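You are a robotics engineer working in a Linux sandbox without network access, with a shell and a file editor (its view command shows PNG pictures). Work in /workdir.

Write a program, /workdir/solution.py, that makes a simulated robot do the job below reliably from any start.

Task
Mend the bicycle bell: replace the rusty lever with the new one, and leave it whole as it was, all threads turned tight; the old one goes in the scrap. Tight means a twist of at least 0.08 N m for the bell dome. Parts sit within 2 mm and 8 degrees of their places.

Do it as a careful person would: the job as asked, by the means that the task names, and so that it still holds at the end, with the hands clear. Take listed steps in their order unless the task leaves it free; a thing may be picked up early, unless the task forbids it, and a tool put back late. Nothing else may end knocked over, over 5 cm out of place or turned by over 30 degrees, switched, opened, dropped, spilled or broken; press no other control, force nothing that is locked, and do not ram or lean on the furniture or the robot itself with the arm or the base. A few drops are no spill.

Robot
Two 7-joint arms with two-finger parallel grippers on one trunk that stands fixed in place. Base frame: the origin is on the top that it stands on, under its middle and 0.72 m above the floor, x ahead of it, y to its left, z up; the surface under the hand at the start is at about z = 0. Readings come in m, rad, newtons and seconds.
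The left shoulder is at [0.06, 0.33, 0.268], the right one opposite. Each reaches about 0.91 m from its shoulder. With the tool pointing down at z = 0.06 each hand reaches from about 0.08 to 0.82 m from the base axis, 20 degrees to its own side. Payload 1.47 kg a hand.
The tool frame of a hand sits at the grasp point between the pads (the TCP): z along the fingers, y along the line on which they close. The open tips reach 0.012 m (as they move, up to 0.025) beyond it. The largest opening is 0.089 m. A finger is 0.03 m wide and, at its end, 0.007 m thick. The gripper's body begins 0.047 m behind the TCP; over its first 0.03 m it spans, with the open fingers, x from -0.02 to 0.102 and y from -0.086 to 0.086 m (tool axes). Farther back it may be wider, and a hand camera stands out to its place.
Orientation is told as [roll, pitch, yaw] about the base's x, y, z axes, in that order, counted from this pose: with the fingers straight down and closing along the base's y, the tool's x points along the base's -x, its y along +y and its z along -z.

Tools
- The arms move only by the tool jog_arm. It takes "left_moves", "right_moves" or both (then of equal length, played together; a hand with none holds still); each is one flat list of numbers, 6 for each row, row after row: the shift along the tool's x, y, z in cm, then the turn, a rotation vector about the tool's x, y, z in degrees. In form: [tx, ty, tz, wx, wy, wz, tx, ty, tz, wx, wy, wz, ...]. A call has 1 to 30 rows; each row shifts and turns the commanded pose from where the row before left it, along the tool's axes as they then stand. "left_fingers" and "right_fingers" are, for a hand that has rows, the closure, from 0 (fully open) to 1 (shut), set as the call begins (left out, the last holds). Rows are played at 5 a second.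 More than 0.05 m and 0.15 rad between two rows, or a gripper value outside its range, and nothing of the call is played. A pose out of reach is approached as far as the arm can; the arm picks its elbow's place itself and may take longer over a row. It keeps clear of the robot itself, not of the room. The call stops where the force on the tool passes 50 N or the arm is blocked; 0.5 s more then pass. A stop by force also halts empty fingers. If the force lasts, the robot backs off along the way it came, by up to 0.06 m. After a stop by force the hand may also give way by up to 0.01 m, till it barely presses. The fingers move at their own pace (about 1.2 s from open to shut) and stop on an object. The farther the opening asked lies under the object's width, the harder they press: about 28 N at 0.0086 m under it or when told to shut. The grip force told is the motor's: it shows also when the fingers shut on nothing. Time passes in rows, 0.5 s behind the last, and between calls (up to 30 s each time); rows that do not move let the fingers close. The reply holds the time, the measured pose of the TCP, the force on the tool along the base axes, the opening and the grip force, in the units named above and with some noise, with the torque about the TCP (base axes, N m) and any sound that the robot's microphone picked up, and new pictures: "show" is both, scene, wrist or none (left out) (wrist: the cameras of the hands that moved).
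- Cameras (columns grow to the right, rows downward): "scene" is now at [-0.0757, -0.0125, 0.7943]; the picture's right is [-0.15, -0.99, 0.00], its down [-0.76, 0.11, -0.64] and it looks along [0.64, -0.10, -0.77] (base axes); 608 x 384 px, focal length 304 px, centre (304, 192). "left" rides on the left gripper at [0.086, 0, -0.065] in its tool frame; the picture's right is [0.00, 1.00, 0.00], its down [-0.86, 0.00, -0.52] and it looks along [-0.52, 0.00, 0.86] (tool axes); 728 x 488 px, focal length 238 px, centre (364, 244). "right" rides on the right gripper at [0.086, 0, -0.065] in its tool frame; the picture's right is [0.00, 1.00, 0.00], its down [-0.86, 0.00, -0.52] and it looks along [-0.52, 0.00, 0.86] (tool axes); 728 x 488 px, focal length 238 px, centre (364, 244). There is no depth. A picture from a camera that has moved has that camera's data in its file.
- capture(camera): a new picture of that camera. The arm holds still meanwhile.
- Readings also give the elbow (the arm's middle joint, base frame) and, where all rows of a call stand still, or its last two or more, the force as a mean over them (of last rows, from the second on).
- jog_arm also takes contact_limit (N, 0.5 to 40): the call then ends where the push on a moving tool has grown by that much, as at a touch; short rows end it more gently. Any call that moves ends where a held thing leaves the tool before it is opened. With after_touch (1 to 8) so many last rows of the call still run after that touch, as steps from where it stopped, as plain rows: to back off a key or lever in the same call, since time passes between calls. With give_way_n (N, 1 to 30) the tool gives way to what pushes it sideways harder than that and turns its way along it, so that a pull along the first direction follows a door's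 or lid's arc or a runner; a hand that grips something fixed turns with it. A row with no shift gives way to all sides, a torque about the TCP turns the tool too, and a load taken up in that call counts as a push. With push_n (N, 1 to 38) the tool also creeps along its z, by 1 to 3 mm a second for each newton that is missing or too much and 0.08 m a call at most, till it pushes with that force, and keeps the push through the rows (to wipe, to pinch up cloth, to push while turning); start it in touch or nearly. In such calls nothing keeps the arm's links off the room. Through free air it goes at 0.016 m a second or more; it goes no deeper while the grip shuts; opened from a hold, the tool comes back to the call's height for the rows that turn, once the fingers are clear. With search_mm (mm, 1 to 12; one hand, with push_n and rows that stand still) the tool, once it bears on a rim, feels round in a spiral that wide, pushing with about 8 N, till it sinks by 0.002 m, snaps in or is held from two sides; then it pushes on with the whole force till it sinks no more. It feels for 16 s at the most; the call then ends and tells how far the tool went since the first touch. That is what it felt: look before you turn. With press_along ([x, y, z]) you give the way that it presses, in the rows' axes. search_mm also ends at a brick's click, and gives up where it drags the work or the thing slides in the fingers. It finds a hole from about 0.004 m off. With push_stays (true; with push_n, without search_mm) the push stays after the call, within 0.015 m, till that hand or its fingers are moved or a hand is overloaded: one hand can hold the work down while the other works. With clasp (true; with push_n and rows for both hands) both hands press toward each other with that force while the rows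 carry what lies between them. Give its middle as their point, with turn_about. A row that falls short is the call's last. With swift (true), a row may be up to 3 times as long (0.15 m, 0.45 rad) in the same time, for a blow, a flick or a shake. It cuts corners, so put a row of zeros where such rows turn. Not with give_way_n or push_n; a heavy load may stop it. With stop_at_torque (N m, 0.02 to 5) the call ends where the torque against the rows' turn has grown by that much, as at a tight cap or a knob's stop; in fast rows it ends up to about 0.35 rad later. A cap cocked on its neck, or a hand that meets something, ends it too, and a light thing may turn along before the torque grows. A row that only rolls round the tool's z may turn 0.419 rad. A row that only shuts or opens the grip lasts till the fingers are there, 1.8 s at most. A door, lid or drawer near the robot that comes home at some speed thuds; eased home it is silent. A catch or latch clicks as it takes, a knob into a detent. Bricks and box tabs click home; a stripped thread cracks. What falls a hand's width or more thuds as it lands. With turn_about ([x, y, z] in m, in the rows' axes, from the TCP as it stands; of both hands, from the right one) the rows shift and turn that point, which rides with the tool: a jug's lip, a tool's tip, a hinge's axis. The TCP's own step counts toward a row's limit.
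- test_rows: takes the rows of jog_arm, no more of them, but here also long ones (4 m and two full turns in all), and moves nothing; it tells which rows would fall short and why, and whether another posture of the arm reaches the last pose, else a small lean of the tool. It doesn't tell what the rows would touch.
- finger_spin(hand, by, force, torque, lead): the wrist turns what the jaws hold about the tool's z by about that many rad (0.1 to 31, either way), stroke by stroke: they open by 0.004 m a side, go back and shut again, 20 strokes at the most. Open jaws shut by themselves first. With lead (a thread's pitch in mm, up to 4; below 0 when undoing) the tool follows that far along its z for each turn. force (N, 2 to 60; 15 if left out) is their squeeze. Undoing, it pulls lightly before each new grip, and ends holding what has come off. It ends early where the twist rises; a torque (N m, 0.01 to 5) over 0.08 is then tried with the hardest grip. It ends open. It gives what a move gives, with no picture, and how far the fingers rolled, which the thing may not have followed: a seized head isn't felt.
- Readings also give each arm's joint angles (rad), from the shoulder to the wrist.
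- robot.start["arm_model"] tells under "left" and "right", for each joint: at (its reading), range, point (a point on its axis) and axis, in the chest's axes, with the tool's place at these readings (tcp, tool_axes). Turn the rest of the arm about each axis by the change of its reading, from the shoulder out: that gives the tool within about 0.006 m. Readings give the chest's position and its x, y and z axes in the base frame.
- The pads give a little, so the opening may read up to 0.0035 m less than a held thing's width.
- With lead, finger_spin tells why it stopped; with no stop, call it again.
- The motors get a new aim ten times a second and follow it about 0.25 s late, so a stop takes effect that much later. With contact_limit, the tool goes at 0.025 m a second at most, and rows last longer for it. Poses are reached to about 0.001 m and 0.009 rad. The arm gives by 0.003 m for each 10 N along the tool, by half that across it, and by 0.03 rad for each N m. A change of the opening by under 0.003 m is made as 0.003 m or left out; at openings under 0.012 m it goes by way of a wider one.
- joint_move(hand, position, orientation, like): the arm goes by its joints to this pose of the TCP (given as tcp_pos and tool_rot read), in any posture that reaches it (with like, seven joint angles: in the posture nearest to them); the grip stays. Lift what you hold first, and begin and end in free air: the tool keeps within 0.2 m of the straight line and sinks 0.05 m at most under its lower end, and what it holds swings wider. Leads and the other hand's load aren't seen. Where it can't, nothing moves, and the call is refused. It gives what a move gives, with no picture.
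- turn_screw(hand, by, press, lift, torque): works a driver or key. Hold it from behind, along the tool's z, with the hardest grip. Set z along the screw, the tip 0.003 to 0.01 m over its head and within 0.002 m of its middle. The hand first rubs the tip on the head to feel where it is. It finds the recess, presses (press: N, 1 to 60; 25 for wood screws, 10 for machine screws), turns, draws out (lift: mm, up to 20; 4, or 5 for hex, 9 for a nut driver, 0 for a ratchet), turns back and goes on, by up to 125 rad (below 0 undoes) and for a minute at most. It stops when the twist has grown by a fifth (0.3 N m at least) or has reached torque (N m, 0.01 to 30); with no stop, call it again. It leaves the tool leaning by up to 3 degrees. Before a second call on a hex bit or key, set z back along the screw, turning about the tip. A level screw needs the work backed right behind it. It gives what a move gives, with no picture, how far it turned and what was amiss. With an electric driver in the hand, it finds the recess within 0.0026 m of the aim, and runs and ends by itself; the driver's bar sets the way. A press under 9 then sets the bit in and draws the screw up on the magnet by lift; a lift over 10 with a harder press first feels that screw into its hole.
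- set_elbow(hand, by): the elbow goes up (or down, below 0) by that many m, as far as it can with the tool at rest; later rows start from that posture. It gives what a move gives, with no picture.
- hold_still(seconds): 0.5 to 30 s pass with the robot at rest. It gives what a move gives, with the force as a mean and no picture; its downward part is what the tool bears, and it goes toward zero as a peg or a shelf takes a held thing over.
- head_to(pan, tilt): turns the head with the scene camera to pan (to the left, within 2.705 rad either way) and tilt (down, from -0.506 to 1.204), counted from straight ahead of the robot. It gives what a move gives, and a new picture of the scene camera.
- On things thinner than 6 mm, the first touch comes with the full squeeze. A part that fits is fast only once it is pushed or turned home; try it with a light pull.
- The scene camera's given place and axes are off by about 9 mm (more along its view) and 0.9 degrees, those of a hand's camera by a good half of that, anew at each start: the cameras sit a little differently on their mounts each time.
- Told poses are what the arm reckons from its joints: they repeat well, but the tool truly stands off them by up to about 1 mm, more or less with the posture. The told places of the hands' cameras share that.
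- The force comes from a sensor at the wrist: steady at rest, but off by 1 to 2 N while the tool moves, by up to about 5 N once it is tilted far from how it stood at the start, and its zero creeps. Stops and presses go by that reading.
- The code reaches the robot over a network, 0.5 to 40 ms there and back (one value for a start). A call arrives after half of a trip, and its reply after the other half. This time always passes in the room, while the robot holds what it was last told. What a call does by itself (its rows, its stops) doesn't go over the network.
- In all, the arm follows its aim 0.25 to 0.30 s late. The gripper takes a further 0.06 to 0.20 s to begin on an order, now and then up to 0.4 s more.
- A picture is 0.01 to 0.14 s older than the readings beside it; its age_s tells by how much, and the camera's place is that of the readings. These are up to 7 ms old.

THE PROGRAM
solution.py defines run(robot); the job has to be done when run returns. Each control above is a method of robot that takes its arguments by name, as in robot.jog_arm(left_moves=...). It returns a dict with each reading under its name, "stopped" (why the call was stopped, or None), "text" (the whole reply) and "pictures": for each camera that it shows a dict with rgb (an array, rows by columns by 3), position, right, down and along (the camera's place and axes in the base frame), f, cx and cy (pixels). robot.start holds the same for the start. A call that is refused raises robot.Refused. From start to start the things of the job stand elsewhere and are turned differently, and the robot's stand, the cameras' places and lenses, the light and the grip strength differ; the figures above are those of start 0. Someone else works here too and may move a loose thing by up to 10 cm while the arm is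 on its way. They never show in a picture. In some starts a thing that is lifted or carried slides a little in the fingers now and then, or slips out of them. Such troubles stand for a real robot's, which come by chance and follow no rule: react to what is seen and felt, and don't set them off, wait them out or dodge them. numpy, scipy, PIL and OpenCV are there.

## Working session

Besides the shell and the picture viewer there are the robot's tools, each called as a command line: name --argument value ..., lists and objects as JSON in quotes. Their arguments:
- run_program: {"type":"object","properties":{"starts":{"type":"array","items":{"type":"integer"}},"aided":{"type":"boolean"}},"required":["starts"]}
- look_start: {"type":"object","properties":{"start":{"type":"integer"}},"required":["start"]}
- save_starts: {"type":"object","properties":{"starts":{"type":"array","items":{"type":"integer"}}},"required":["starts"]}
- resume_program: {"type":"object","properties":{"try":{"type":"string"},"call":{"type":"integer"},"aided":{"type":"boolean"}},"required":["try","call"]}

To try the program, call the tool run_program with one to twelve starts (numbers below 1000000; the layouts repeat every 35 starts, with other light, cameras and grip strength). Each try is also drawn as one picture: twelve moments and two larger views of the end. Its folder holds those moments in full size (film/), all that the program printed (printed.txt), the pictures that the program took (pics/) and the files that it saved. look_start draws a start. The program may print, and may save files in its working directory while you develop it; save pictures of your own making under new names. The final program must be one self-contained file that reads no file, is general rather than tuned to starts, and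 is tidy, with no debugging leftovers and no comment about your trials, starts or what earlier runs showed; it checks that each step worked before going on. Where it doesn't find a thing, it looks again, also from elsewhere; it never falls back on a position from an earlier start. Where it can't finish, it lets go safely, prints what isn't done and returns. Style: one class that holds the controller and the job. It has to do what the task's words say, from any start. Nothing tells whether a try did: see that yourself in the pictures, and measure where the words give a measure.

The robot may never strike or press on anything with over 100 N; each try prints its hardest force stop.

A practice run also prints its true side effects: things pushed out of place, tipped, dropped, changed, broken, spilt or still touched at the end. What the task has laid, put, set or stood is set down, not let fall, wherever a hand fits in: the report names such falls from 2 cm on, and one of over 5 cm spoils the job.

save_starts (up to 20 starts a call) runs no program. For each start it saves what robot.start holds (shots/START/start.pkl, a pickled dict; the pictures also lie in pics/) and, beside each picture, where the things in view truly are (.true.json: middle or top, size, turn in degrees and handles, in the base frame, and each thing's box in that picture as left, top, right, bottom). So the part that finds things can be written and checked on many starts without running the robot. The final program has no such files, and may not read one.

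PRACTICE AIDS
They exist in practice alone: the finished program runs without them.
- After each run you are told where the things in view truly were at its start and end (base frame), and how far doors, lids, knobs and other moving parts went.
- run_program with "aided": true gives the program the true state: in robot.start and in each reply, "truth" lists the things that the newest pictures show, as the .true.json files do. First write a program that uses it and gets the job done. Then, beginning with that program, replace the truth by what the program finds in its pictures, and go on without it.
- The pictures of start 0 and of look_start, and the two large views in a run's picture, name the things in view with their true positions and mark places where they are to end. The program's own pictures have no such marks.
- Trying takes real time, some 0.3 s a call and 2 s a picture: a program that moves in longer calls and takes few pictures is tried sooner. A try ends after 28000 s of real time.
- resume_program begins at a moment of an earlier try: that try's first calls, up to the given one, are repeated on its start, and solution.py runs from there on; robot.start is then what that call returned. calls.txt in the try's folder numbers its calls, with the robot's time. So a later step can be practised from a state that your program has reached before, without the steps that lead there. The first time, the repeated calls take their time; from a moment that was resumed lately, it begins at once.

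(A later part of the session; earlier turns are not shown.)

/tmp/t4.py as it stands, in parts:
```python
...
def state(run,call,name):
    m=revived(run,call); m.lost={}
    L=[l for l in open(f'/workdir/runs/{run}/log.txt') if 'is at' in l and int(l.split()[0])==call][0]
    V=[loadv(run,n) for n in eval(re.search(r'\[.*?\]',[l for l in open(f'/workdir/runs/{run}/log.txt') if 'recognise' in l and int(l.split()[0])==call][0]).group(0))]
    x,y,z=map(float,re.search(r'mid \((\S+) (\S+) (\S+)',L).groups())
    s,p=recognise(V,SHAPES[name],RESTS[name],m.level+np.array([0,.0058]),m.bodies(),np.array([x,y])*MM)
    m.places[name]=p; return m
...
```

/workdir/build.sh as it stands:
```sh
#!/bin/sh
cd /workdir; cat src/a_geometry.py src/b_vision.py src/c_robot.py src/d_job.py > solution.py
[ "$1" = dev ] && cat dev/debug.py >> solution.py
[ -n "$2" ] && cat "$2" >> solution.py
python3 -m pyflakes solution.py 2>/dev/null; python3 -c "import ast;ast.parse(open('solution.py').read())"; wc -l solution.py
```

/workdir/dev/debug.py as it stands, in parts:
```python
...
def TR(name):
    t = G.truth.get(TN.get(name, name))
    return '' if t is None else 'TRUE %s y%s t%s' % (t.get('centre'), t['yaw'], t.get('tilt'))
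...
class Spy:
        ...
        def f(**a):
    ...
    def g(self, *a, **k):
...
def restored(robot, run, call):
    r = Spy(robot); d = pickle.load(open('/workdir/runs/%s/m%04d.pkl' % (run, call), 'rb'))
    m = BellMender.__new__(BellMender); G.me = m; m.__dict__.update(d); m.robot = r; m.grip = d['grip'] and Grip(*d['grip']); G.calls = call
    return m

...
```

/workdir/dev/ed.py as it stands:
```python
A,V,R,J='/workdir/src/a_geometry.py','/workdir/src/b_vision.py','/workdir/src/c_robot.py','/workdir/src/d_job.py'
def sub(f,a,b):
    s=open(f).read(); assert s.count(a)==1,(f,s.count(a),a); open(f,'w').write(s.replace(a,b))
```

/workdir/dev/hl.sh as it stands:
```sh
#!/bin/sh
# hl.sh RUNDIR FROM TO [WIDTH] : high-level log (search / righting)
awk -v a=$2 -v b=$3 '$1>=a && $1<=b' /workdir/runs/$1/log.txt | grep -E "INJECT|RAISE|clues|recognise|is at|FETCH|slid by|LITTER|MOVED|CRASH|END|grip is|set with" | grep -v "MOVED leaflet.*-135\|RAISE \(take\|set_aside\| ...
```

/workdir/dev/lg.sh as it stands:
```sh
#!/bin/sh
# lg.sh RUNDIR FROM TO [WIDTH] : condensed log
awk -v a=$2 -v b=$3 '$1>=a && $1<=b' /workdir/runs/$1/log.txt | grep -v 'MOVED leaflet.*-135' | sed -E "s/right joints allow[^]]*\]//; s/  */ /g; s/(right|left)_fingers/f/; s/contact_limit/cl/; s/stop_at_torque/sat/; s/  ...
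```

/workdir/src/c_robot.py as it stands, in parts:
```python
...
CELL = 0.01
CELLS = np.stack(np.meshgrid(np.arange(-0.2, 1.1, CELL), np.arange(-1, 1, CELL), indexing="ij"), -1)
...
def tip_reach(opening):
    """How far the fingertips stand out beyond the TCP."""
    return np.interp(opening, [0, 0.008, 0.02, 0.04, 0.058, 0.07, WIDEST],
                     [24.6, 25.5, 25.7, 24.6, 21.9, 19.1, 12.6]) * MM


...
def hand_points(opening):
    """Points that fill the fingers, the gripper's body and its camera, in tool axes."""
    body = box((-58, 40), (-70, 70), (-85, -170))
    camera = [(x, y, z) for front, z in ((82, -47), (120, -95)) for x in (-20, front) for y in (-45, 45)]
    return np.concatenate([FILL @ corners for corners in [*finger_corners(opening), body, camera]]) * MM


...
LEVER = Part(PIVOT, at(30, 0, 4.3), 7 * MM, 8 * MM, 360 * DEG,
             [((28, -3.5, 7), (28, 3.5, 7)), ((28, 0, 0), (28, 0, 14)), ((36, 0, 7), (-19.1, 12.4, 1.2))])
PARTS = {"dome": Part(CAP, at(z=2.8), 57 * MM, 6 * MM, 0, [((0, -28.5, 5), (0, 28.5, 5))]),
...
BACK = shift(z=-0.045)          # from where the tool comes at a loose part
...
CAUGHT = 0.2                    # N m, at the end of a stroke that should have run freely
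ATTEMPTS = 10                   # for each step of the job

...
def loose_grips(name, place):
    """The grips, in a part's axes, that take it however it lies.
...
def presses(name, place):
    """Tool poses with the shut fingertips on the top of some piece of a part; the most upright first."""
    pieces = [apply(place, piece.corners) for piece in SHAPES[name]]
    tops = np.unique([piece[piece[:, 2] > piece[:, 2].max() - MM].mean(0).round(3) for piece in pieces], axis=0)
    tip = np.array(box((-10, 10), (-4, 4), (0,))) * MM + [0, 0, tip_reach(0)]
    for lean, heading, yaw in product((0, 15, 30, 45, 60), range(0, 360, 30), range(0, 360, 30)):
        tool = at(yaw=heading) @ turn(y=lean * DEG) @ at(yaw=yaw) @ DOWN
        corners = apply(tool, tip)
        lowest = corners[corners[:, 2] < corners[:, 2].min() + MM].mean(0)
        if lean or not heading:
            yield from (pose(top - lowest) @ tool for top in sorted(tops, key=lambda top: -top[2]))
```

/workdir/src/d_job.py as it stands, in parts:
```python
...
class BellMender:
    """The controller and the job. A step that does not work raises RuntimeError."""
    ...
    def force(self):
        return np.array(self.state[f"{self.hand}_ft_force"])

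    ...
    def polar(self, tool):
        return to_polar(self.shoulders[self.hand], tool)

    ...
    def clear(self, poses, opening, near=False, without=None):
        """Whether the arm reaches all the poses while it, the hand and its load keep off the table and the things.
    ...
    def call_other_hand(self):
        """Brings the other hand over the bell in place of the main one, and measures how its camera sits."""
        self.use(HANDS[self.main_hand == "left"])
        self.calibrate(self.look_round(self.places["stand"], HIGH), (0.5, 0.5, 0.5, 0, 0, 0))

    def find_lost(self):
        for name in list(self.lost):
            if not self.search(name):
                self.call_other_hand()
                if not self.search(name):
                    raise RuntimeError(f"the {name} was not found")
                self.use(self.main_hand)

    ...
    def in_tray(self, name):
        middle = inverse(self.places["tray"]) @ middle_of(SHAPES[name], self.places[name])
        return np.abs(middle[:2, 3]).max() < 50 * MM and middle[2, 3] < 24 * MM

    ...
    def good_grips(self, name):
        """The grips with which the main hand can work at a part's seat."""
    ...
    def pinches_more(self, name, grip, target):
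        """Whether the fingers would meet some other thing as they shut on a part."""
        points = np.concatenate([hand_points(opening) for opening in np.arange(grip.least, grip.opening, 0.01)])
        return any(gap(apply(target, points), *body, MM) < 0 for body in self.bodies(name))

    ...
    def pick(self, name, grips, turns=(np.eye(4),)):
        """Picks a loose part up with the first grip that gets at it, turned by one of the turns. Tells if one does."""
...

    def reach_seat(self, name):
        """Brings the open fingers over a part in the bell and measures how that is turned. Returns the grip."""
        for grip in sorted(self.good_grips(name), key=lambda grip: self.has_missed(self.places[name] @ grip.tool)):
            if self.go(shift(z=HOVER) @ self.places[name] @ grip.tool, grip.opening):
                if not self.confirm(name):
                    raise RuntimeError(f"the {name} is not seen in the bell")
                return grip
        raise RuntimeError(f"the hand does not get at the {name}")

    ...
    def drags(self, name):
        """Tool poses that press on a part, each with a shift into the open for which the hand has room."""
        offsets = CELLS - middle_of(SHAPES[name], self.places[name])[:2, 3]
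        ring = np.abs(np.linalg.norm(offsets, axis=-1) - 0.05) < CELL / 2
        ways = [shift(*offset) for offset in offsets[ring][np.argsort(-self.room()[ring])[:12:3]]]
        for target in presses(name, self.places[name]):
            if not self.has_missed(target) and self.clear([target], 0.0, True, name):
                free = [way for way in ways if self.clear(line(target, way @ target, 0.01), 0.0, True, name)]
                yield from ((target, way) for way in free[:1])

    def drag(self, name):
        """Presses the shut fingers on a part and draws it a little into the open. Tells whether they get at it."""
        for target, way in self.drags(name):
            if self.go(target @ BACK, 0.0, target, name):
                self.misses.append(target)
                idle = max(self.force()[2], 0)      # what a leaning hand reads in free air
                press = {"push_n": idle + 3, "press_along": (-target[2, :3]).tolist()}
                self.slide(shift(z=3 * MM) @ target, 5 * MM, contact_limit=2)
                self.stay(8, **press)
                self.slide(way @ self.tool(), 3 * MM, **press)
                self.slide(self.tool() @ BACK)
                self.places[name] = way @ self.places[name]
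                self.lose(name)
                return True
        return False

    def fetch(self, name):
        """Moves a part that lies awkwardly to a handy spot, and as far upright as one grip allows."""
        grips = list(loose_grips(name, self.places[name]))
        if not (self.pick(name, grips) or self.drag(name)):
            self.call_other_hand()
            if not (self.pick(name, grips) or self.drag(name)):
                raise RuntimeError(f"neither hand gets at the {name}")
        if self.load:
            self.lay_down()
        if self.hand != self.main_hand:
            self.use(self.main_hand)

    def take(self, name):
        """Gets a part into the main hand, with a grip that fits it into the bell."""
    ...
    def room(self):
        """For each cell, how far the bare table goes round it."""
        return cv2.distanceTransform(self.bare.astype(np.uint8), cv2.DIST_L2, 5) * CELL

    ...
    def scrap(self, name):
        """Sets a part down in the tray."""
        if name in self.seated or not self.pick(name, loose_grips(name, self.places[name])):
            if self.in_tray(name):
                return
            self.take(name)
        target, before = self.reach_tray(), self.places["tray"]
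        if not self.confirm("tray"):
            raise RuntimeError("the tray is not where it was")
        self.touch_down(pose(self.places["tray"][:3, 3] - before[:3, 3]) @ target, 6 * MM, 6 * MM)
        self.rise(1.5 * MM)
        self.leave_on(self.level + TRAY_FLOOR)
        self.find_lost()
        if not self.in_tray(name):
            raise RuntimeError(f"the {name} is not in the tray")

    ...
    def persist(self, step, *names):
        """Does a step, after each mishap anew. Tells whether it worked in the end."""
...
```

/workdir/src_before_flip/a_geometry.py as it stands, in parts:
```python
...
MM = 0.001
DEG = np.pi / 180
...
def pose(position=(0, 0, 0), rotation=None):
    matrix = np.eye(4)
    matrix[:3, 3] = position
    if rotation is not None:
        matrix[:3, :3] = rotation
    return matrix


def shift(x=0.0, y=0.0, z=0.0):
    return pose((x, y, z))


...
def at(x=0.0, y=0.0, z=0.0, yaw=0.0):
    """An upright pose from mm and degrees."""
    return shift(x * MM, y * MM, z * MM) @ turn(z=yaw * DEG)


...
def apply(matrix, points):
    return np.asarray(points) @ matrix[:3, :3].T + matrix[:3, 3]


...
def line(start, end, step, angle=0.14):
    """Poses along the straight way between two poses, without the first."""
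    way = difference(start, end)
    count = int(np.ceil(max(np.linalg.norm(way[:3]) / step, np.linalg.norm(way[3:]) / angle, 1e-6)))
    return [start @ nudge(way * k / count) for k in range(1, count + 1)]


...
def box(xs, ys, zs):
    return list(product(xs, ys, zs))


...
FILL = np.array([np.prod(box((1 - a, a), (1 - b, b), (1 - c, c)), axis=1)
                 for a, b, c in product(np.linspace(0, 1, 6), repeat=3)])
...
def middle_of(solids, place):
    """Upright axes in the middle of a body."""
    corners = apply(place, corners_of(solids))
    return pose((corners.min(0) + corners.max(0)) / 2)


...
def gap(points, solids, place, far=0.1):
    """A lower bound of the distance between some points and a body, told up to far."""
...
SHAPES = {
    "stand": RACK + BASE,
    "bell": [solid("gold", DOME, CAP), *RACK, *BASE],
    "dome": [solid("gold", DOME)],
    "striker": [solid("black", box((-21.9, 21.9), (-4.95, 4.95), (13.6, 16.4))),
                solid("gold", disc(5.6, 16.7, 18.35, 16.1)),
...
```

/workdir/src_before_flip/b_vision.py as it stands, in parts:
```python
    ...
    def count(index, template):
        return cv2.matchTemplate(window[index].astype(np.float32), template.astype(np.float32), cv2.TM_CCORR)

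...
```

```bash
cd /workdir; sh dev/lg.sh 061_start260 155 170 170 | grep -v "fit\|look"; echo; sh dev/lg.sh 066_start1039 239 243 150 | grep -v "fit\|look"; echo; sh dev/lg.sh 065_start1029 120 124 150 | grep -v "fit\|look"; wc -l src/*.py
```

```text
 155 226.6 . r 3 (291.8 -540.2 96.8 y98.9 t6.1) F [-0.3 -0.2 -0.5] Tz -0.01 w18.0 
 155 226.6 CONFIRM rusty lever
 156 226.6 -> confirm True
 156 226.6 INSTALL new lever
 156 226.6 TAKE new lever
 156 226.6 PICK new lever
 156 226.6 -> pick False
 156 226.6 FETCH new lever
 156 226.6 PICK new lever
 157 228.7 . r 1 {f: 0.25} (292.0 -540.2 96.4 y98.9 t6.1) F [-0.6 0. -0.6] Tz -0.01 w66.9 
 159 231.2 . r 9 {f: 0.25} (320.3 -327.5 125.9 y128.0 t2.3) F [-0.6 -0.1 -0.2] Tz 0.0 w66.9 
 160 233.3 . r 8 {f: 0.25} (246.1 -211.8 68.9 y150.3 t0.2) F [-0.7 -0.1 -0.2] Tz 0.0 w66.9 
 160 233.3 CONFIRM new lever
 161 233.3 -> confirm True
 161 233.3 CLOSE_ON new lever
 162 234.4 . r 1 {f: 0.25} (247.4 -212.0 52.6 y150.2 t0.2) F [-0.4 -0.3 -0.3] Tz 0.0 w66.9 
 163 236.2 . r 6 {cl: 4} (247.6 -212.3 23.9 y150.7 t0.3) F [-0.6 -0.2 -0.1] Tz 0.0 w66.9 
 164 236.2 MOVED new lever [0.247, -0.213, 0.007] -7.0 0 -> [0.248, -0.21, 0.007] -12.0 0
 164 238.0 . r 1 {f: 1.0} (243.3 -214.4 26.3 y149.9 t0.2) F [-13.7 -9. 17.8] Tz -0.43 w40.7 
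 165 239.1 . r 3 (247.1 -212.0 67.7 y150.9 t0.3) F [-0.6 -0.3 -0.3] Tz 0.0 w40.7 TRUE [0.252, -0.207, 0.048] y-11.0 t1
 165 239.1 -> pick True
 165 239.1 LAY_DOWN
 165 239.1 REACH_SPOT
 167 241.2 . r 6 (298.2 -138.6 61.6 y156.6 t0.0) F [-0.7 -0.2 -0.3] Tz 0.0 w40.7 TRUE [0.302, -0.134, 0.042] y-5.0 t0
 168 241.2 HAS_SLID
 168 241.2 slid by [-0.8 0.3 1.4 5.7 -0.5 0.1] TRUE [0.302, -0.134, 0.042] y-5.0 t0
 168 241.2 -> has_slid True
 168 241.2 REACH_SPOT
 170 243.6 . r 3 (299.5 -140.4 59.6 y156.6 t6.1) F [-0.3 -0.2 -0.1] Tz -0.01 w40.7 TRUE [0.302, -0.134, 0.04] y-5.0 t6

 239 349.0 -> confirm True
 239 349.0 CLOSE_ON new lever
 240 350.1 . r 1 {f: 0.25} (189.1 -228.7 48.6 y-55.9 t41.9) F [-0.6 0.2 -0.1] Tz 0.02 w66.7 
 241 351.8 . r 6 {cl: 4} (199.5 -244.6 27.0 y-55.9 t41.9) F [-0.4 0.3 -0.1] Tz -0.01 w66.7 
 242 351.8 MOVED new lever [0.204, -0.252, 0.011] 46.0 90 -> [0.219, -0.282, 0.011] 126.0 91
 242 354.2 . r 1 {f: 1.0} (199.5 -243.1 28.2 y-56.0 t41.7) F [-1.7 0.8 7.8] Tz 0.03 w2.4 
 242 354.2 RAISE close_on the fingers did not get hold of the new lever
 242 354.2 RAISE pick the fingers did not get hold of the new lever
 242 354.2 RAISE fetch the fingers did not get hold of the new lever
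 242 354.2 RAISE take the fingers did not get hold of the new lever
 242 354.2 RAISE install the fingers did not get hold of the new lever
 242 354.2 RECOVER new lever
 243 356.4 . r 1 {f: 0.85} (199.6 -242.8 28.7 y-56.0 t41.8) F [-0.7 -0.3 0.1] Tz 0.04 w13.7 

 120 195.5 -> confirm True
 120 195.5 CLOSE_ON dome
 121 196.5 . r 1 {f: 0.24} (262.8 -321.7 117.2 y54.6 t0.3) F [0.1 0.1 0.] Tz 0.01 w67.6 
 122 198.4 . r 7 {cl: 4} (262.9 -321.3 86.5 y54.9 t0.4) F [-0.4 -0.1 -0.1] Tz 0.01 w67.6 
 123 200.0 . r 1 {f: 0.47} (261.6 -320.3 87.1 y54.7 t0.5) F [-5.5 4.7 3.4] Tz -0.08 w58.0 
 124 201.2 . r 3 (263.0 -321.4 132.1 y54.9 t0.4) F [0.2 0. -0.6] Tz 0.01 w58.0 TRUE [0.265, -0.319, 0.12] y-56.0 t55
 124 201.2 -> pick True
 124 201.2 LAY_DOWN
 124 201.2 REACH_SPOT
  227 src/a_geometry.py
  280 src/b_vision.py
  315 src/c_robot.py
  909 src/d_job.py
 1731 total
```

```bash
cd /workdir; cat > dev/x_res.py <<'E'

CASES = [('061_start260', 156, [('install', 'new lever')]), ('066_start1041', 314, [('install', 'new lever')]), ('066_start1043', 250, [('install', 'new lever')]),
         ('066_start1045', 293, [('install', 'new lever')]), ('066_start1046', 206, [('scrap', 'rusty lever')]), ('065_start1025', 220, [('take', None)]), ('066_start1035', 463, [('set_aside', 'gear')])]
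def _run(robot):
    import glob
    p = np.array(robot.start['right_tcp_pos']) + robot.start['left_tcp_pos']
    for run, call, steps in CASES:
        call = max(int(f[-8:-4]) for f in glob.glob('/workdir/runs/%s/m[0-9]*.pkl' % run) if int(f[-8:-4]) <= call)
        m = restored(robot.r, run, call)
        if np.linalg.norm(np.array(m.state['right_tcp_pos']) + m.state['left_tcp_pos'] - p) < .001: break
    else: raise RuntimeError('no case')
    m.state = robot.start
    for step, name in steps: print(run, step, name, m.persist(getattr(m, step), name), TR(name))
E
for r in 061_start260:156 066_start1041:314 066_start1043:250 066_start1045:293 066_start1046:206 065_start1025:221 066_start1035:465; do d=${r%:*}; c=${r#*:}; echo $d $(ls runs/$d/m*.pkl | sed 's/.*m0*//; s/.pkl//' | awk -v c=$c '$1<=c' | tail -2); done; sh dev/hl.sh 065_start1025 150 240; grep -E "^ ?[0-9 ]+\.[0-9]  [A-Z]" runs/065_start1025/log.txt | head -12
```

```text
061_start260 149 156
066_start1041 310 314
066_start1043 246 250
066_start1045 289 293
066_start1046 201 206
065_start1025 216 220
066_start1035 457 463
153 MOVED rusty lever [0.809,-0.061,0.024] -7 25 -> [0.813,-0.059,0.011] -11 0
195 MOVED striker [0.46,-0.159,0.009] -5 0 -> [0.434,-0.13,0.017] -7 142
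196 MOVED striker [0.434,-0.13,0.017] -7 142 -> [0.43,-0.126,0.018] -8 150
197 MOVED striker [0.43,-0.126,0.018] -8 150 -> [0.422,-0.116,0.009] -13 180
216 recognise [30,31,32,33] 0.89 (422 -115 18 y167 t0)
216 is at (422 -115 18 y167 t0) tilt 180 mid (422 -115 8 y0 t0) False TRUE [0.422,-0.116,0.009] y-13 t180
216 FETCH striker
234 MOVED striker [0.419,-0.116,0.039] -60 68 -> [0.395,-0.076,0.01] -60 36
   0    0.0  SURVEY tray new lever
  40   68.3  SET_ASIDE dome
 105  167.0  SET_ASIDE striker
 122  189.9  SET_ASIDE gear
 138  209.2  SCRAP rusty lever
 156  233.7  INSTALL new lever
 174  259.6  INSTALL gear
 193  285.3  INSTALL striker
 196  288.1  RECOVER striker
 200  297.7  SEARCH striker
 216  316.2  INSTALL striker
 294  425.5  RECOVER striker
```

```bash
cd /workdir; sed -i "s/('065_start1025', 220, \[('take', None)\])/('065_start1025', 220, [('install', 'striker')])/" dev/x_res.py; ./build.sh dev dev/x_res.py; sh dev/lg.sh 065_start1025 193 198 170
```

```text
1873 solution.py
 193 285.3 look v28
 193 285.3 fit gear v28 share 0.68 (565.4 -73.0 66.3 y164.0 t0.0) moved [0.0 -0.3 0.6 0.0 0.0 0.0] TRUE [0.565, -0.073, 0.072] y1.0 t0
 193 285.3 fit gear v28 share 0.64 (565.4 -73.0 66.4 y164.0 t0.0) moved [0.0 -0.3 0.7 0.0 0.0 0.0] TRUE [0.565, -0.073, 0.072] y1.0 t0
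 193 285.3 -> confirm True
 193 285.3 INSTALL striker
 193 285.3 TAKE striker
 193 285.3 PICK striker
 195 285.3 MOVED striker [0.46, -0.159, 0.009] -5.0 0 -> [0.434, -0.13, 0.017] -7.0 142
 195 288.1 . r 9 {f: 0.76} (454.4 -159.2 81.2 y175.0 t0.5) F [-0.1 0.3 0.1] Tz 0.01 w21.1 
 195 288.1 CONFIRM striker
 196 288.1 MOVED striker [0.434, -0.13, 0.017] -7.0 142 -> [0.43, -0.126, 0.018] -8.0 150
 196 288.1 look v29
 196 288.1 fit striker v29 share 0.00 (460.0 -159.3 -0.3 y-5.0 t0.0) moved [0.0 0.0 0.0 0.0 0.0 0.0] TRUE [0.43, -0.126, 0.018] y-8.0 t150
 196 288.1 fit striker v29 share 0.00 (460.0 -159.3 -0.3 y-5.0 t0.0) moved [0.0 0.0 0.0 0.0 0.0 0.0] TRUE [0.43, -0.126, 0.018] y-8.0 t150
 196 288.1 -> confirm False
 196 288.1 RAISE pick the striker is not where it was
 196 288.1 RAISE take the striker is not where it was
 196 288.1 RAISE install the striker is not where it was
 196 288.1 RECOVER striker
 197 288.1 MOVED striker [0.43, -0.126, 0.018] -8.0 150 -> [0.422, -0.116, 0.009] -13.0 180
 197 289.6 . r 1 {f: 0.64} (454.2 -159.2 81.1 y175.0 t0.4) F [-0.2 0.2 0.1] Tz 0.01 w32.4 
 198 292.5 . r 12 {cl: 10} (454.0 -159.2 142.0 y175.0 t0.4) F [-0.5 0.3 0.] Tz 0.0 w32.4 
 198 292.5 USE right
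```

resume_program --try "061_start260" --call 156 --aided true

```text
start 260: the program ran to its end; ended at 334 s after 68 calls; force stops 0; side effects: none; picture: runs/067_start260/film.png
truly, at the start (base frame, m): new lever middle [0.247, -0.213, 0.007], turned -7.0 degrees; bell dome middle [0.28, -0.3, 0.084], turned -90.0 degrees; rusty lever middle [0.252, -0.294, 0.073], turned -90.0 degrees; bikebell scrap top [0.29, -0.56, 0.004], turned -90.0 degrees; leaflet middle [0.583, -0.386, 0.133], turned -103.0 degrees; scrap middle [0.29, -0.56, 0.012], turned -90.0 degrees
truly, at the end (base frame, m): new lever middle [0.252, -0.294, 0.073], turned -90.0 degrees; double gear middle [0.38, -0.2, 0.006], turned -67.0 degrees; bell dome middle [0.38, -0.3, 0.013], turned -90.0 degrees; rusty lever middle [0.289, -0.559, 0.011], turned -151.0 degrees; bikebell scrap top [0.29, -0.56, 0.004], turned -90.0 degrees; scrap middle [0.29, -0.56, 0.012], turned -90.0 degrees; leaflet middle [0.583, -0.386, 0.133], turned -103.0 degrees
061_start260 install new lever True TRUE [0.252, -0.294, 0.073] y-90.0 t0
```

```bash
cd /workdir; ls -d runs/06[6-9]* | tail -4; tail -16 solution.py | cut -c1-160; sh dev/hl.sh 067_start260 156 400; grep -c DRAG runs/067_start260/log.txt
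```

```text
runs/066_start1044
runs/066_start1045
runs/066_start1046
runs/067_start260
    _sys.settrace(lambda frame, event, arg: _line if frame.f_code.co_filename.endswith('solution.py') and frame.f_code.co_firstlineno > 500 and frame.f_code.co_
    try: _run2(robot)
    finally: _sys.settrace(None); pickle.dump(COV, open('cov.pkl', 'wb'))

CASES = [('061_start260', 156, [('install', 'new lever')]), ('066_start1041', 314, [('install', 'new lever')]), ('066_start1043', 250, [('install', 'new lever')
         ('066_start1045', 293, [('install', 'new lever')]), ('066_start1046', 206, [('scrap', 'rusty lever')]), ('065_start1025', 220, [('install', 'striker')]
def _run(robot):
    import glob
    p = np.array(robot.start['right_tcp_pos']) + robot.start['left_tcp_pos']
    for run, call, steps in CASES:
        call = max(int(f[-8:-4]) for f in glob.glob('/workdir/runs/%s/m[0-9]*.pkl' % run) if int(f[-8:-4]) <= call)
        m = restored(robot.r, run, call)
        if np.linalg.norm(np.array(m.state['right_tcp_pos']) + m.state['left_tcp_pos'] - p) < .001: break
    else: raise RuntimeError('no case')
    m.state = robot.start
    for step, name in steps: print(run, step, name, m.persist(getattr(m, step), name), TR(name))
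156 FETCH new lever
165 MOVED new lever [0.247,-0.213,0.007] -7 0 -> [0.241,-0.192,0.007] 60 0
169 LITTERED
172 LITTERED
175 LITTERED
178 LITTERED
202 recognise [6,7,8,9] 0.80 (445 -133 -0 y-61 t0)
202 is at (445 -133 -0 y-61 t0) tilt 0 mid (453 -138 6 y0 t0) False TRUE [0.456,-0.139,0.007] y49 t0
224 END real 123 s cpu 20
0
```

resume_program --try "066_start1046" --call 206 --aided true

```text
start 1046: the program ran to its end; ended at 348 s after 30 calls; force stops 0; side effects: bikebell lever old was dropped, not set down; picture: runs/068_start1046/film.png
truly, at the start (base frame, m): new lever middle [0.404, -0.084, 0.007], turned 21.0 degrees; bell dome middle [0.55, -0.07, 0.084], turned 0.0 degrees; rusty lever middle [0.544, -0.098, 0.073], turned 0.0 degrees; bikebell scrap top [0.81, -0.06, 0.004], turned 0.0 degrees; leaflet middle [0.685, 0.211, 0.133], turned -9.0 degrees
truly, at the end (base frame, m): new lever middle [0.404, -0.084, 0.007], turned 21.0 degrees; striker middle [0.54, 0.04, 0.009], turned 9.0 degrees; bell dome middle [0.54, -0.18, 0.013], turned -143.0 degrees; rusty lever middle [0.772, -0.065, 0.015], turned -82.0 degrees; bikebell scrap top [0.81, -0.06, 0.004], turned 0.0 degrees; scrap middle [0.81, -0.06, 0.012], turned 0.0 degrees; leaflet middle [0.685, 0.211, 0.133], turned -9.0 degrees
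066_start1046 scrap rusty lever True TRUE [0.772, -0.065, 0.015] y-82.0 t90
```

resume_program --try "065_start1025" --call 220 --aided true

```text
start 1025: the program ran to its end; ended at 418 s after 55 calls; force stops 0; side effects: none; picture: runs/069_start1025/film.png
truly, at the start (base frame, m): new lever middle [0.522, 0.028, 0.007], turned -62.0 degrees; bell dome middle [0.55, -0.07, 0.084], turned 0.0 degrees; rusty lever middle [0.544, -0.098, 0.073], turned 0.0 degrees; bikebell scrap top [0.81, -0.06, 0.004], turned 0.0 degrees; leaflet middle [0.638, 0.235, 0.133], turned -7.0 degrees
truly, at the end (base frame, m): new lever middle [0.544, -0.098, 0.073], turned -1.0 degrees; double gear middle [0.565, -0.073, 0.072], turned 1.0 degrees; striker middle [0.55, -0.07, 0.075], turned 0.0 degrees; bell dome middle [0.56, -0.181, 0.013], turned -53.0 degrees; rusty lever middle [0.813, -0.059, 0.011], turned -11.0 degrees; bikebell scrap top [0.81, -0.06, 0.004], turned 0.0 degrees; scrap middle [0.81, -0.06, 0.012], turned 0.0 degrees; leaflet middle [0.638, 0.235, 0.133], turned -7.0 degrees
065_start1025 install striker True TRUE [0.55, -0.07, 0.075] y0.0 t0
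```

resume_program --try "066_start1045" --call 293 --aided true

```text
start 1045: the program ran to its end; ended at 1126 s after 399 calls; force stops 1, the hardest at 50 N; side effects: none; picture: runs/070_start1045/film.png
truly, at the start (base frame, m): new lever middle [0.367, -0.168, 0.007], turned 162.0 degrees; bell dome middle [0.28, -0.3, 0.084], turned -90.0 degrees; rusty lever middle [0.252, -0.294, 0.073], turned -90.0 degrees; bikebell scrap top [0.29, -0.56, 0.004], turned -90.0 degrees; scrap middle [0.29, -0.56, 0.012], turned -90.0 degrees; leaflet middle [0.558, -0.267, 0.133], turned -76.0 degrees
truly, at the end (base frame, m): new lever middle [0.252, -0.294, 0.073], turned -90.0 degrees; double gear middle [0.281, -0.138, 0.006], turned -51.0 degrees; bell dome middle [0.359, -0.295, 0.013], turned -85.0 degrees; rusty lever middle [0.288, -0.559, 0.011], turned -151.0 degrees; bikebell scrap top [0.29, -0.56, 0.004], turned -90.0 degrees; scrap middle [0.29, -0.56, 0.012], turned -90.0 degrees; leaflet middle [0.558, -0.267, 0.133], turned -76.0 degrees
Mishap: the fingers did not get hold of the new lever.
Mishap: the fingers did not get hold of the new lever.
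Mishap: the fingers did not get hold of the new lever.
Mishap: the fingers did not get hold of the new lever.
Mishap: the fingers did not get hold of the new lever.
Mishap: the new lever does not come away.
Mishap: the new lever slipped out of the fingers.
Mishap: the new lever slipped out of the fingers.
066_start1045 install new lever True TRUE [0.252, -0.294, 0.073] y-90.0 t0
```

resume_program --try "066_start1041" --call 314 --aided true

```text
start 1041: the program ran to its end; ended at 1368 s after 634 calls; force stops 0; side effects: none; picture: runs/071_start1041/film.png
truly, at the start (base frame, m): new lever middle [0.588, 0.032, 0.007], turned 127.0 degrees; bell dome middle [0.45, -0.07, 0.084], turned 0.0 degrees; rusty lever middle [0.444, -0.098, 0.073], turned 0.0 degrees; bikebell scrap top [0.71, -0.06, 0.004], turned 0.0 degrees; leaflet middle [0.574, 0.243, 0.133], turned -9.0 degrees
truly, at the end (base frame, m): new lever middle [0.444, -0.098, 0.073], turned 0.0 degrees; double gear middle [0.36, -0.16, 0.006], turned -2.0 degrees; striker middle [0.46, 0.04, 0.009], turned -137.0 degrees; bell dome middle [0.453, -0.193, 0.013], turned -18.0 degrees; rusty lever middle [0.71, -0.06, 0.011], turned -8.0 degrees; bikebell scrap top [0.71, -0.06, 0.004], turned 0.0 degrees; scrap middle [0.71, -0.06, 0.012], turned 0.0 degrees; leaflet middle [0.574, 0.243, 0.133], turned -9.0 degrees; leaflet middle [0.35, 0.551, 0.133], turned 180.0 degrees
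Mishap: neither hand gets at the new lever.
Mishap: neither hand gets at the new lever.
066_start1041 install new lever True TRUE [0.444, -0.098, 0.073] y0.0 t0
```

```bash
cd /workdir; grep -E "DRAG|-> drag|RAISE (close_on|pick [^t]|pick the new lever [sd])|is at|MOVED new|stop.*limit at|USE" runs/070_start1045/log.txt | sed -E "s/  */ /g; s/\.[0-9]\b//g; s/, /,/g" | cut -c1-150 | head -70
```

```text
 323 447 is at (313 -222 -1 y170 t0) tilt 0 mid (303 -228 6 y0 t0) False TRUE [0.304,-0.227,0.007] y-79 t0
 331 475 MOVED new lever [0.304,-0.227,0.007] -79 0 -> [0.293,-0.227,0.007] -52 0
 331 476 RAISE close_on the fingers did not get hold of the new lever
 332 476 MOVED new lever [0.293,-0.227,0.007] -52 0 -> [0.291,-0.225,0.007] -52 0
 333 481 USE right
 351 506 is at (296 -216 -1 y-161 t0) tilt 0 mid (290 -220 6 y0 t0) False TRUE [0.291,-0.225,0.007] y-52 t0
 351 506 DRAG new lever
 358 537 MOVED new lever [0.291,-0.224,0.007] -51 0 -> [0.295,-0.212,0.007] -51 0
 359 543 -> drag True
 376 565 is at (301 -204 -1 y-161 t0) tilt 0 mid (294 -208 6 y0 t0) False TRUE [0.295,-0.212,0.007] y-51 t0
 383 580 MOVED new lever [0.295,-0.212,0.007] -51 0 -> [0.305,-0.212,0.007] -50 0
 383 582 RAISE close_on the fingers did not get hold of the new lever
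 385 587 USE right
 403 610 is at (311 -203 -1 y-160 t0) tilt 0 mid (304 -208 6 y0 t0) False TRUE [0.305,-0.212,0.007] y-50 t0
 411 628 MOVED new lever [0.305,-0.212,0.007] -50 0 -> [0.304,-0.219,0.007] -38 0
 411 630 . r jog_a 1 {'right_fingers': 1} (308 -205 29 y-110 t0) F [1 0 0] Tz -0.01 w0 el 8 stops so far: 1,the hardest at 50 N stopped in row 1 (righ
 411 630 RAISE close_on the fingers did not get hold of the new lever
 413 634 USE right
 431 660 is at (305 -208 -1 y-147 t0) tilt 0 mid (301 -216 6 y0 t0) False TRUE [0.302,-0.218,0.007] y-37 t0
 439 680 MOVED new lever [0.302,-0.218,0.007] -37 0 -> [0.299,-0.224,0.007] -48 0
 439 682 RAISE close_on the fingers did not get hold of the new lever
 440 682 MOVED new lever [0.299,-0.224,0.007] -48 0 -> [0,-0.227,0.007] -52 0
 441 686 USE right
 459 711 is at (306 -218 -1 y-162 t0) tilt 0 mid (299 -223 6 y0 t0) False TRUE [0,-0.227,0.007] y-52 t0
 459 711 DRAG new lever
 465 730 MOVED new lever [0.301,-0.227,0.007] -52 0 -> [0.309,-0.225,0.007] -53 0
 466 736 -> drag True
 482 753 is at (315 -216 -1 y-163 t0) tilt 0 mid (308 -221 6 y0 t0) False TRUE [0.309,-0.225,0.007] y-53 t0
 490 770 MOVED new lever [0.309,-0.225,0.007] -53 0 -> [0.313,-0.235,0.007] -70 0
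 490 772 RAISE close_on the fingers did not get hold of the new lever
 492 776 USE right
 510 801 is at (321 -228 -1 y179 t0) tilt 0 mid (313 -236 6 y0 t0) False TRUE [0.313,-0.235,0.007] y-70 t0
 518 822 MOVED new lever [0.313,-0.235,0.007] -70 0 -> [0.312,-0.234,0.007] -82 0
 519 824 RAISE pick the new lever does not come away
 522 831 USE right
 540 855 is at (348 -239 6 y-48 t16) tilt 163 mid (346 -226 8 y0 t0) False TRUE [0.347,-0.226,0.004] y22 t163
 562 917 MOVED new lever [0.421,-0.459,0.028] -10 63 -> [0.411,-0.466,0.011] 44 90
 582 941 is at (421 -464 4 y-136 t90) tilt 90 mid (411 -469 11 y0 t0) False TRUE [0.411,-0.466,0.011] y44 t90
 598 977 MOVED new lever [0.378,-0.224,0.027] -18 104 -> [0.352,-0.195,0.011] -160 90
 599 979 USE right
 633 1021 is at (340 -191 4 y19 t90) tilt 90 mid (350 -190 11 y0 t0) False TRUE [0.352,-0.195,0.011] y-160 t90
 652 1063 MOVED new lever [0.201,-0.078,0.025] -12 11 -> [0.207,-0.082,0.007] -49 0
 672 1086 is at (213 -73 -1 y-159 t0) tilt 0 mid (207 -79 6 y0 t0) False TRUE [0.207,-0.082,0.007] y-49 t0
```

```bash
cd /workdir; grep -E "DRAG|-> drag|RAISE (close_on|fetch)|is at|MOVED new|USE|-> pick" runs/071_start1041/log.txt | sed -E "s/  */ /g; s/\.[0-9]\b//g; s/, /,/g" | cut -c1-150 | head -80
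```

```text
 359 494 is at (472 -97 10 y118 t90) tilt 90 mid (469 -87 17 y0 t0) False TRUE [0.474,-0.086,0.017] y-61 t90
 359 494 -> pick False
 359 494 DRAG new lever
 366 522 MOVED new lever [0.474,-0.086,0.017] -61 90 -> [0.473,-0.083,0.02] -63 90
 367 524 MOVED new lever [0.473,-0.083,0.02] -63 90 -> [0.472,-0.081,0.017] -65 90
 368 530 -> drag True
 415 579 is at (398 -69 18 y177 t34) tilt 146 mid (407 -72 13 y0 t0) False TRUE [0.472,-0.081,0.017] y-65 t90
 415 579 -> pick False
 415 579 DRAG new lever
 415 579 -> drag False
 415 579 USE left
 433 624 -> pick False
 433 624 DRAG new lever
 433 624 -> drag False
 433 624 RAISE fetch neither hand gets at the new lever
 435 634 USE right
 657 927 is at (438 -76 12 y-167 t34) tilt 146 mid (447 -76 7 y0 t0) False TRUE [0.472,-0.081,0.017] y-65 t90
 657 927 -> pick False
 657 927 DRAG new lever
 657 927 -> drag False
 657 927 USE left
 675 964 -> pick False
 675 964 DRAG new lever
 675 964 -> drag False
 675 964 RAISE fetch neither hand gets at the new lever
 677 972 USE right
 870 1225 is at (469 -92 10 y113 t90) tilt 90 mid (467 -82 17 y0 t0) False TRUE [0.472,-0.081,0.017] y-65 t90
 870 1225 -> pick False
 870 1225 DRAG new lever
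 875 1242 MOVED new lever [0.472,-0.081,0.017] -65 90 -> [0.475,-0.087,0.019] -66 90
 876 1244 MOVED new lever [0.475,-0.087,0.019] -66 90 -> [0.475,-0.13,0.007] -78 0
 877 1250 -> drag True
 893 1267 is at (485 -124 -0 y171 t0) tilt 0 mid (476 -130 6 y0 t0) False TRUE [0.475,-0.13,0.007] y-78 t0
 893 1267 -> pick False
 902 1296 MOVED new lever [0.475,-0.13,0.007] -78 0 -> [0.482,-0.128,0.007] -84 0
 903 1300 -> pick True
 928 1329 is at (372 27 -0 y-172 t0) tilt 0 mid (365 21 6 y0 t0) False TRUE [0.365,0.02,0.007] y-62 t0
 937 1351 -> pick True
```

```bash
cd /workdir; sh dev/lg.sh 070_start1045 351 359 200 | grep -v "fit\|look\|recog"; echo; sh dev/lg.sh 070_start1045 459 466 200 | grep -v "fit\|look\|recog"; echo;  sh dev/lg.sh 071_start1041 359 368 200 | grep -v "fit\|look\|recog"
```

```text
 351 506.4 is at (296.9 -216.1 -1.0 y-161.9 t0.0) tilt 0 mid (290.5 -220.8 6.0 y0.0 t0.0) False TRUE [0.291, -0.225, 0.007] y-52.0 t0
 351 506.4 -> inspect True
 351 506.4 -> search True
 351 506.4 INSTALL new lever
 351 506.4 TAKE new lever
 351 506.4 PICK new lever
 351 506.4 -> pick False
 351 506.4 FETCH new lever
 351 506.4 PICK new lever
 351 506.4 -> pick False
 351 506.4 DRAG new lever
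 352 527.2 . r 1 {f: 1.0} (313.6 -221.9 85.4 y-21.9 t0.3) F [0.6 0.2 0.1] Tz 0.01 w0.0 
 354 530.3 . r 12 {f: 1.0} (314.0 -226.5 85.2 y-89.4 t7.8) F [0.4 0.2 0.1] Tz 0.01 w0.0 
 355 533.0 . r 11 {f: 1.0} (313.0 -231.2 70.0 y-150.7 t15.0) F [0.2 -0.2 0.1] Tz 0.02 w0.0 
 356 535.4 . r 9 {cl: 2} (313.8 -219.9 30.9 y-150.7 t15.0) F [0.6 0.1 0.1] Tz 0.03 w0.0 
 357 537.6 . r 8 {push_n: np.float64(3.1)} (313.8 -219.1 30.1 y-150.6 t15.0) F [-0.3 -0.4 3.8] Tz 0.03 w0.0 
 358 537.6 MOVED new lever [0.291, -0.224, 0.007] -51.0 0 -> [0.295, -0.212, 0.007] -51.0 0
 358 542.0 . r 19 {push_n: np.float64(3.1)} (333.8 -168.5 26.6 y-150.6 t14.8) F [0.6 0.2 0.2] Tz 0.03 w0.0 
 359 543.2 . r 3 (332.9 -180.8 69.9 y-150.7 t15.0) F [0.3 0. -0.2] Tz 0.01 w0.0 
 359 543.2 -> drag True
 359 543.2 SEARCH new lever
 359 543.2 INSPECT new lever

 459 711.6 is at (306.3 -218.3 -1.0 y-162.3 t0.0) tilt 0 mid (299.8 -223.0 6.0 y0.0 t0.0) False TRUE [0.3, -0.227, 0.007] y-52.0 t0
 459 711.6 -> inspect True
 459 711.6 -> search True
 459 711.6 INSTALL new lever
 459 711.6 TAKE new lever
 459 711.6 PICK new lever
 459 711.6 -> pick False
 459 711.6 FETCH new lever
 459 711.6 PICK new lever
 459 711.6 -> pick False
 459 711.6 DRAG new lever
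 460 724.1 . r 1 {f: 1.0} (305.1 -208.1 79.3 y-18.6 t0.1) F [0.8 0.4 0.] Tz -0.01 w0.0 stops so far: 1, the hardest at 50 N 
 462 725.8 . r 5 {f: 1.0} (315.9 -222.9 71.1 y0.3 t0.3) F [0.7 0.3 0.2] Tz -0.01 w0.0 stops so far: 1, the hardest at 50 N 
 463 728.5 . r 9 {cl: 2} (316.6 -222.4 29.7 y-0.2 t0.2) F [0.6 0.4 0.9] Tz 0.0 w0.0 stops so far: 1, the hardest at 50 N STOP 9  
 464 730.7 . r 8 {push_n: np.float64(3.2)} (316.7 -222.3 29.7 y-0.2 t0.2) F [0.1 0.2 3.3] Tz 0.0 w0.0 stops so far: 1, the hardest at 50 N 
 465 730.7 MOVED new lever [0.301, -0.227, 0.007] -52.0 0 -> [0.309, -0.225, 0.007] -53.0 0
 465 734.9 . r 18 {push_n: np.float64(3.2)} (366.7 -210.3 23.9 y-0.2 t0.2) F [0.5 0.3 0.2] Tz -0.01 w0.0 stops so far: 1, the hardest at 50 N 
 466 736.1 . r 3 (367.3 -210.9 68.3 y-0.3 t0.3) F [0.4 0.3 0.] Tz -0.01 w0.0 stops so far: 1, the hardest at 50 N 
 466 736.1 -> drag True
 466 736.1 SEARCH new lever
 466 736.1 INSPECT new lever

 359 494.0 is at (472.4 -97.6 10.7 y118.5 t90.0) tilt 90 mid (469.7 -87.1 17.7 y0.0 t0.0) False TRUE [0.474, -0.086, 0.017] y-61.0 t90
 359 494.0 -> inspect True
 359 494.0 -> search True
 359 494.0 INSTALL new lever
 359 494.0 TAKE new lever
 359 494.0 FETCH new lever
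 359 494.0 PICK new lever
 359 494.0 -> pick False
 359 494.0 DRAG new lever
 360 509.4 . r 1 {f: 1.0} (469.7 -84.6 145.9 y-14.1 t0.3) F [0. -0.3 -0.4] Tz 0.01 w0.0 
 362 513.1 . r 15 {f: 1.0} (473.3 -91.9 145.5 y-109.8 t0.3) F [-0.3 -0.4 -0.4] Tz 0.01 w0.0 
 363 516.6 . r 15 {f: 1.0} (476.6 -100.6 146.7 y148.8 t0.5) F [-0.2 -0.2 -0.6] Tz 0.01 w0.0 
 364 520.2 . r 15 {f: 1.0} (479.0 -107.7 99.5 y59.9 t0.1) F [-0.1 -0.3 -0.4] Tz 0.01 w0.0 
 365 522.6 . r 9 {cl: 2} (478.8 -109.0 56.6 y59.9 t0.0) F [0. -0.3 -0.4] Tz 0.01 w0.0 
 366 522.6 MOVED new lever [0.474, -0.086, 0.017] -61.0 90 -> [0.473, -0.083, 0.02] -63.0 90
 366 524.7 . r 8 {push_n: 3} (478.7 -108.5 48.1 y59.9 t0.4) F [-1.5 -1. 3.8] Tz 0.0 w0.0 
 367 524.7 MOVED new lever [0.473, -0.083, 0.02] -63.0 90 -> [0.472, -0.081, 0.017] -65.0 90
 367 524.7 MOVED bell dome [0.46, -0.18, 0.013] -10.0 0 -> [0.453, -0.192, 0.013] -18.0 0
 367 528.9 . r 18 {push_n: 3} (488.6 -163.1 27.4 y59.9 t0.4) F [-0.2 -0.3 -0.6] Tz 0.01 w0.0 
 368 530.0 . r 3 (488.8 -161.9 72.5 y59.9 t0.3) F [-0.2 -0.4 -0.6] Tz 0.01 w0.0 
 368 530.0 -> drag True
 368 530.0 SEARCH new lever
 368 530.0 INSPECT new lever
```

```bash
cd /workdir; cat > dev/near.py <<'E'
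import sys,pickle,numpy as np,multiprocessing as mp
exec(''.join(open('/workdir/src/%s.py'%f).read() for f in ('a_geometry','b_vision','c_robot','d_job')))
def load(f):
    d=pickle.load(open(f,'rb')); m=BellMender.__new__(BellMender); m.__dict__.update(d); m.misses=[]; m.load=None; m.lost={}
    m.places={k:v for k,v in m.places.items() if k in('stand','leaflet','tray')}; return m
def ok(m,name,g):
    t=m.places[name]@g.tool
    return 15*DEG<m.polar(t@BACK)[3]<345*DEG and m.clear([t@BACK],g.opening) and not m.pinches_more(name,g,t) and m.clear(line(t@BACK,shift(z=2.5*MM)@t,.01),g.opening,True,name)
OLD=list(LEVER.pinches)
SETS={'old':OLD,'pad':[((28,-3.5,13),(28,3.5,13))],'hub':[((0,-4.95,8.6),(0,4.95,8.6))],'hub45':[((3.5,3.5,8.6),(-3.5,-3.5,8.6))],'hub-45':[((-3.5,3.5,8.6),(3.5,-3.5,8.6))],'hub90':[((4.95,0,8.6),(-4.95,0,8.6))]}
def one(seed):
    rng=np.random.default_rng(seed); m=load(['runs/066_start1045/m0293.pkl','runs/066_start1043/m0250.pkl'][seed%2]); name='new lever'; st=m.places['stand']
    pts=np.concatenate([FILL@p.corners[:8] if len(p.corners)==8 else p.corners for p in SHAPES[name]])
    while True:
        p=st@at(rng.uniform(-120,120),rng.uniform(-90,90),0,rng.uniform(0,360))
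        if 1*MM<gap(apply(p,pts),SHAPES['stand'],st)<20*MM: break
    m.places[name]=p
    if any(ok(m,name,g) for g in m.good_grips(name)): return 'good',
    out=[]
    for k,s in SETS.items():
        LEVER.pinches[:]=s
        if any(ok(m,name,g) for g in loose_grips(name,p) if g.least>3*MM): out.append(k)
    LEVER.pinches[:]=[]
    if any(ok(m,name,g) for g in loose_grips(name,p)): out.append('rough')
    return tuple(out)
if __name__=='__main__':
    R=mp.Pool(mp.cpu_count()).map(one,range(160))
    from collections import Counter
    print(len(R),'good',R.count(('good',)))
    R=[r for r in R if r!=('good',)]
    print({k:sum(k in r for r in R) for k in [*SETS,'rough']})
    N=[r for r in R if 'old' not in r]; print('without old',len(N),{k:sum(k in r for r in N) for k in [*SETS,'rough']}); print(Counter(N).most_common(12))
E
nproc; OMP_NUM_THREADS=1 timeout 560 python3 dev/near.py
```

```text
2
160 good 82
{'old': 26, 'pad': 40, 'hub': 42, 'hub45': 37, 'hub-45': 39, 'hub90': 0, 'rough': 51}
without old 52 {'old': 0, 'pad': 14, 'hub': 18, 'hub45': 21, 'hub-45': 20, 'hub90': 0, 'rough': 27}
[((), 21), (('pad', 'hub', 'hub45', 'hub-45', 'rough'), 9), (('hub', 'hub45', 'hub-45', 'rough'), 5), (('hub45', 'rough'), 4), (('rough',), 3), (('hub45',), 1), (('hub-45', 'rough'), 1), (('pad', 'hub', 'hub-45', 'rough'), 1), (('pad', 'rough'), 1), (('pad',), 1), (('pad', 'hub45', 'hub-45', 'rough'), 1), (('hub-45',), 1)]
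```

```bash
cd /workdir; cat > /tmp/e.py <<'E'
exec(open('/workdir/dev/ed.py').read())
sub(R,'''             [((28, -3.5, 7), (28, 3.5, 7)), ((28, 0, 0), (28, 0, 14)), ((36, 0, 7), (-19.1, 12.4, 1.2))])''',
'''             [((28, -3.5, 7), (28, 3.5, 7)), ((28, 0, 0), (28, 0, 14)), ((36, 0, 7), (-19.1, 12.4, 1.2)),
              ((28, -3.5, 13), (28, 3.5, 13)), ((0, -4.95, 8.6), (0, 4.95, 8.6)),
              ((-3.5, -3.5, 8.6), (3.5, 3.5, 8.6)), ((3.5, -3.5, 8.6), (-3.5, 3.5, 8.6))])''')
sub(R,'ATTEMPTS = 10 ','ATTEMPTS = 15 ')
sub(J,'''        offsets = CELLS - middle_of(SHAPES[name], self.places[name])[:2, 3]
        ring = np.abs(np.linalg.norm(offsets, axis=-1) - 0.05) < CELL / 2
        ways = [shift(*offset) for offset in offsets[ring][np.argsort(-self.room()[ring])[:12:3]]]
''','''        middle = middle_of(SHAPES[name], self.places[name])[:2, 3]
        ring = np.abs(np.linalg.norm(CELLS - middle, axis=-1) - 0.05) < CELL / 2
        ends = [self.places["tray"][:2, 3]] if self.in_tray(name) else CELLS[ring][np.argsort(-self.room()[ring])[:12:3]]
        ways = [shift(*end - middle) for end in ends]
''')
sub(J,'''        grips = list(loose_grips(name, self.places[name]))
        if not (self.pick(name, grips) or self.drag(name)):
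            self.call_other_hand()
            if not (self.pick(name, grips) or self.drag(name)):
''','''        if not (self.pick_loose(name) or self.drag(name)):
            self.call_other_hand()
            if not (self.pick_loose(name) or self.drag(name)):
''')
sub(J,'''    def reach_seat(self, name):''','''    def pick_loose(self, name):
        return self.pick(name, loose_grips(name, self.places[name]))

    def reach_seat(self, name):''')
sub(J,'''        """Sets a part down in the tray."""
        if name in self.seated or not self.pick(name, loose_grips(name, self.places[name])):
            if self.in_tray(name):
                return
            self.take(name)
''','''        """Sets a part down in the tray. If it has fallen in, it is set down anew, as far as the fingers get at it."""
        for drags_left in (2, 1, 0):
            if name in self.seated or self.pick_loose(name) or not self.in_tray(name):
                break
            if not (drags_left and self.drag(name)):
                return
            self.find_lost()
        if not self.load:
            self.take(name)
''')
sub(R,'''    """Tool poses with the shut fingertips on the top of some piece of a part; the most upright first."""
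''','''    """Tool poses with the shut fingertips on top of one piece of a part and off the rest; the most upright first."""
''')
sub(R,'''        if lean or not heading:
            yield from (pose(top - lowest) @ tool for top in sorted(tops, key=lambda top: -top[2]))
''','''        for top in sorted(tops, key=lambda top: -top[2]) if lean or not heading else ():
            target = pose(top - lowest) @ tool
            if gap(apply(shift(z=MM + 8 * MM * np.sin(lean * DEG)) @ target, hand), SHAPES[name], place, MM) > 0:
                yield target
''')
sub(R,'''    tip = np.array(box((-10, 10), (-4, 4), (0,))) * MM + [0, 0, tip_reach(0)]
''','''    tip, hand = np.array(box((-10, 10), (-4, 4), (0,))) * MM + [0, 0, tip_reach(0)], hand_points(0)
''')
E
python3 /tmp/e.py; awk 'length>120' src/*.py; grep -n "product(turns, grips)" src/d_job.py
```

```text
        ends = [self.places["tray"][:2, 3]] if self.in_tray(name) else CELLS[ring][np.argsort(-self.room()[ring])[:12:3]]
506:        for spin, grip in product(turns, grips):
```

```bash
cd /workdir; cat > /tmp/e.py <<'E'
exec(open('/workdir/dev/ed.py').read())
sub(J,'''        ends = [self.places["tray"][:2, 3]] if self.in_tray(name) else CELLS[ring][np.argsort(-self.room()[ring])[:12:3]]
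        ways = [shift(*end - middle) for end in ends]
''','''        roomiest = CELLS[ring][np.argsort(-self.room()[ring])[:12:3]]
        ways = [shift(*end - middle) for end in ([self.places["tray"][:2, 3]] if self.in_tray(name) else roomiest)]
''')
sub(J,'''max(self.force()[2], 0)      # what''','''max(float(self.force()[2]), 0)      # what''')
E
python3 /tmp/e.py; awk 'length>120' src/*.py; ./build.sh dev dev/x_res.py
```

```text
1884 solution.py
```

resume_program --try "066_start1046" --call 206 --aided true

```text
start 1046: the program ran to its end; ended at 477 s after 79 calls; force stops 0; side effects: bikebell lever old was dropped, not set down; picture: runs/072_start1046/film.png
truly, at the start (base frame, m): new lever middle [0.404, -0.084, 0.007], turned 21.0 degrees; bell dome middle [0.55, -0.07, 0.084], turned 0.0 degrees; rusty lever middle [0.544, -0.098, 0.073], turned 0.0 degrees; bikebell scrap top [0.81, -0.06, 0.004], turned 0.0 degrees; leaflet middle [0.685, 0.211, 0.133], turned -9.0 degrees
truly, at the end (base frame, m): new lever middle [0.404, -0.084, 0.007], turned 21.0 degrees; striker middle [0.54, 0.04, 0.009], turned 9.0 degrees; bell dome middle [0.54, -0.18, 0.013], turned -143.0 degrees; rusty lever middle [0.809, -0.053, 0.008], turned -15.0 degrees; bikebell scrap top [0.812, -0.06, 0.004], turned 0.0 degrees; scrap middle [0.812, -0.06, 0.012], turned 0.0 degrees; leaflet middle [0.685, 0.211, 0.133], turned -9.0 degrees
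066_start1046 scrap rusty lever True TRUE [0.809, -0.053, 0.008] y-15.0 t163
```

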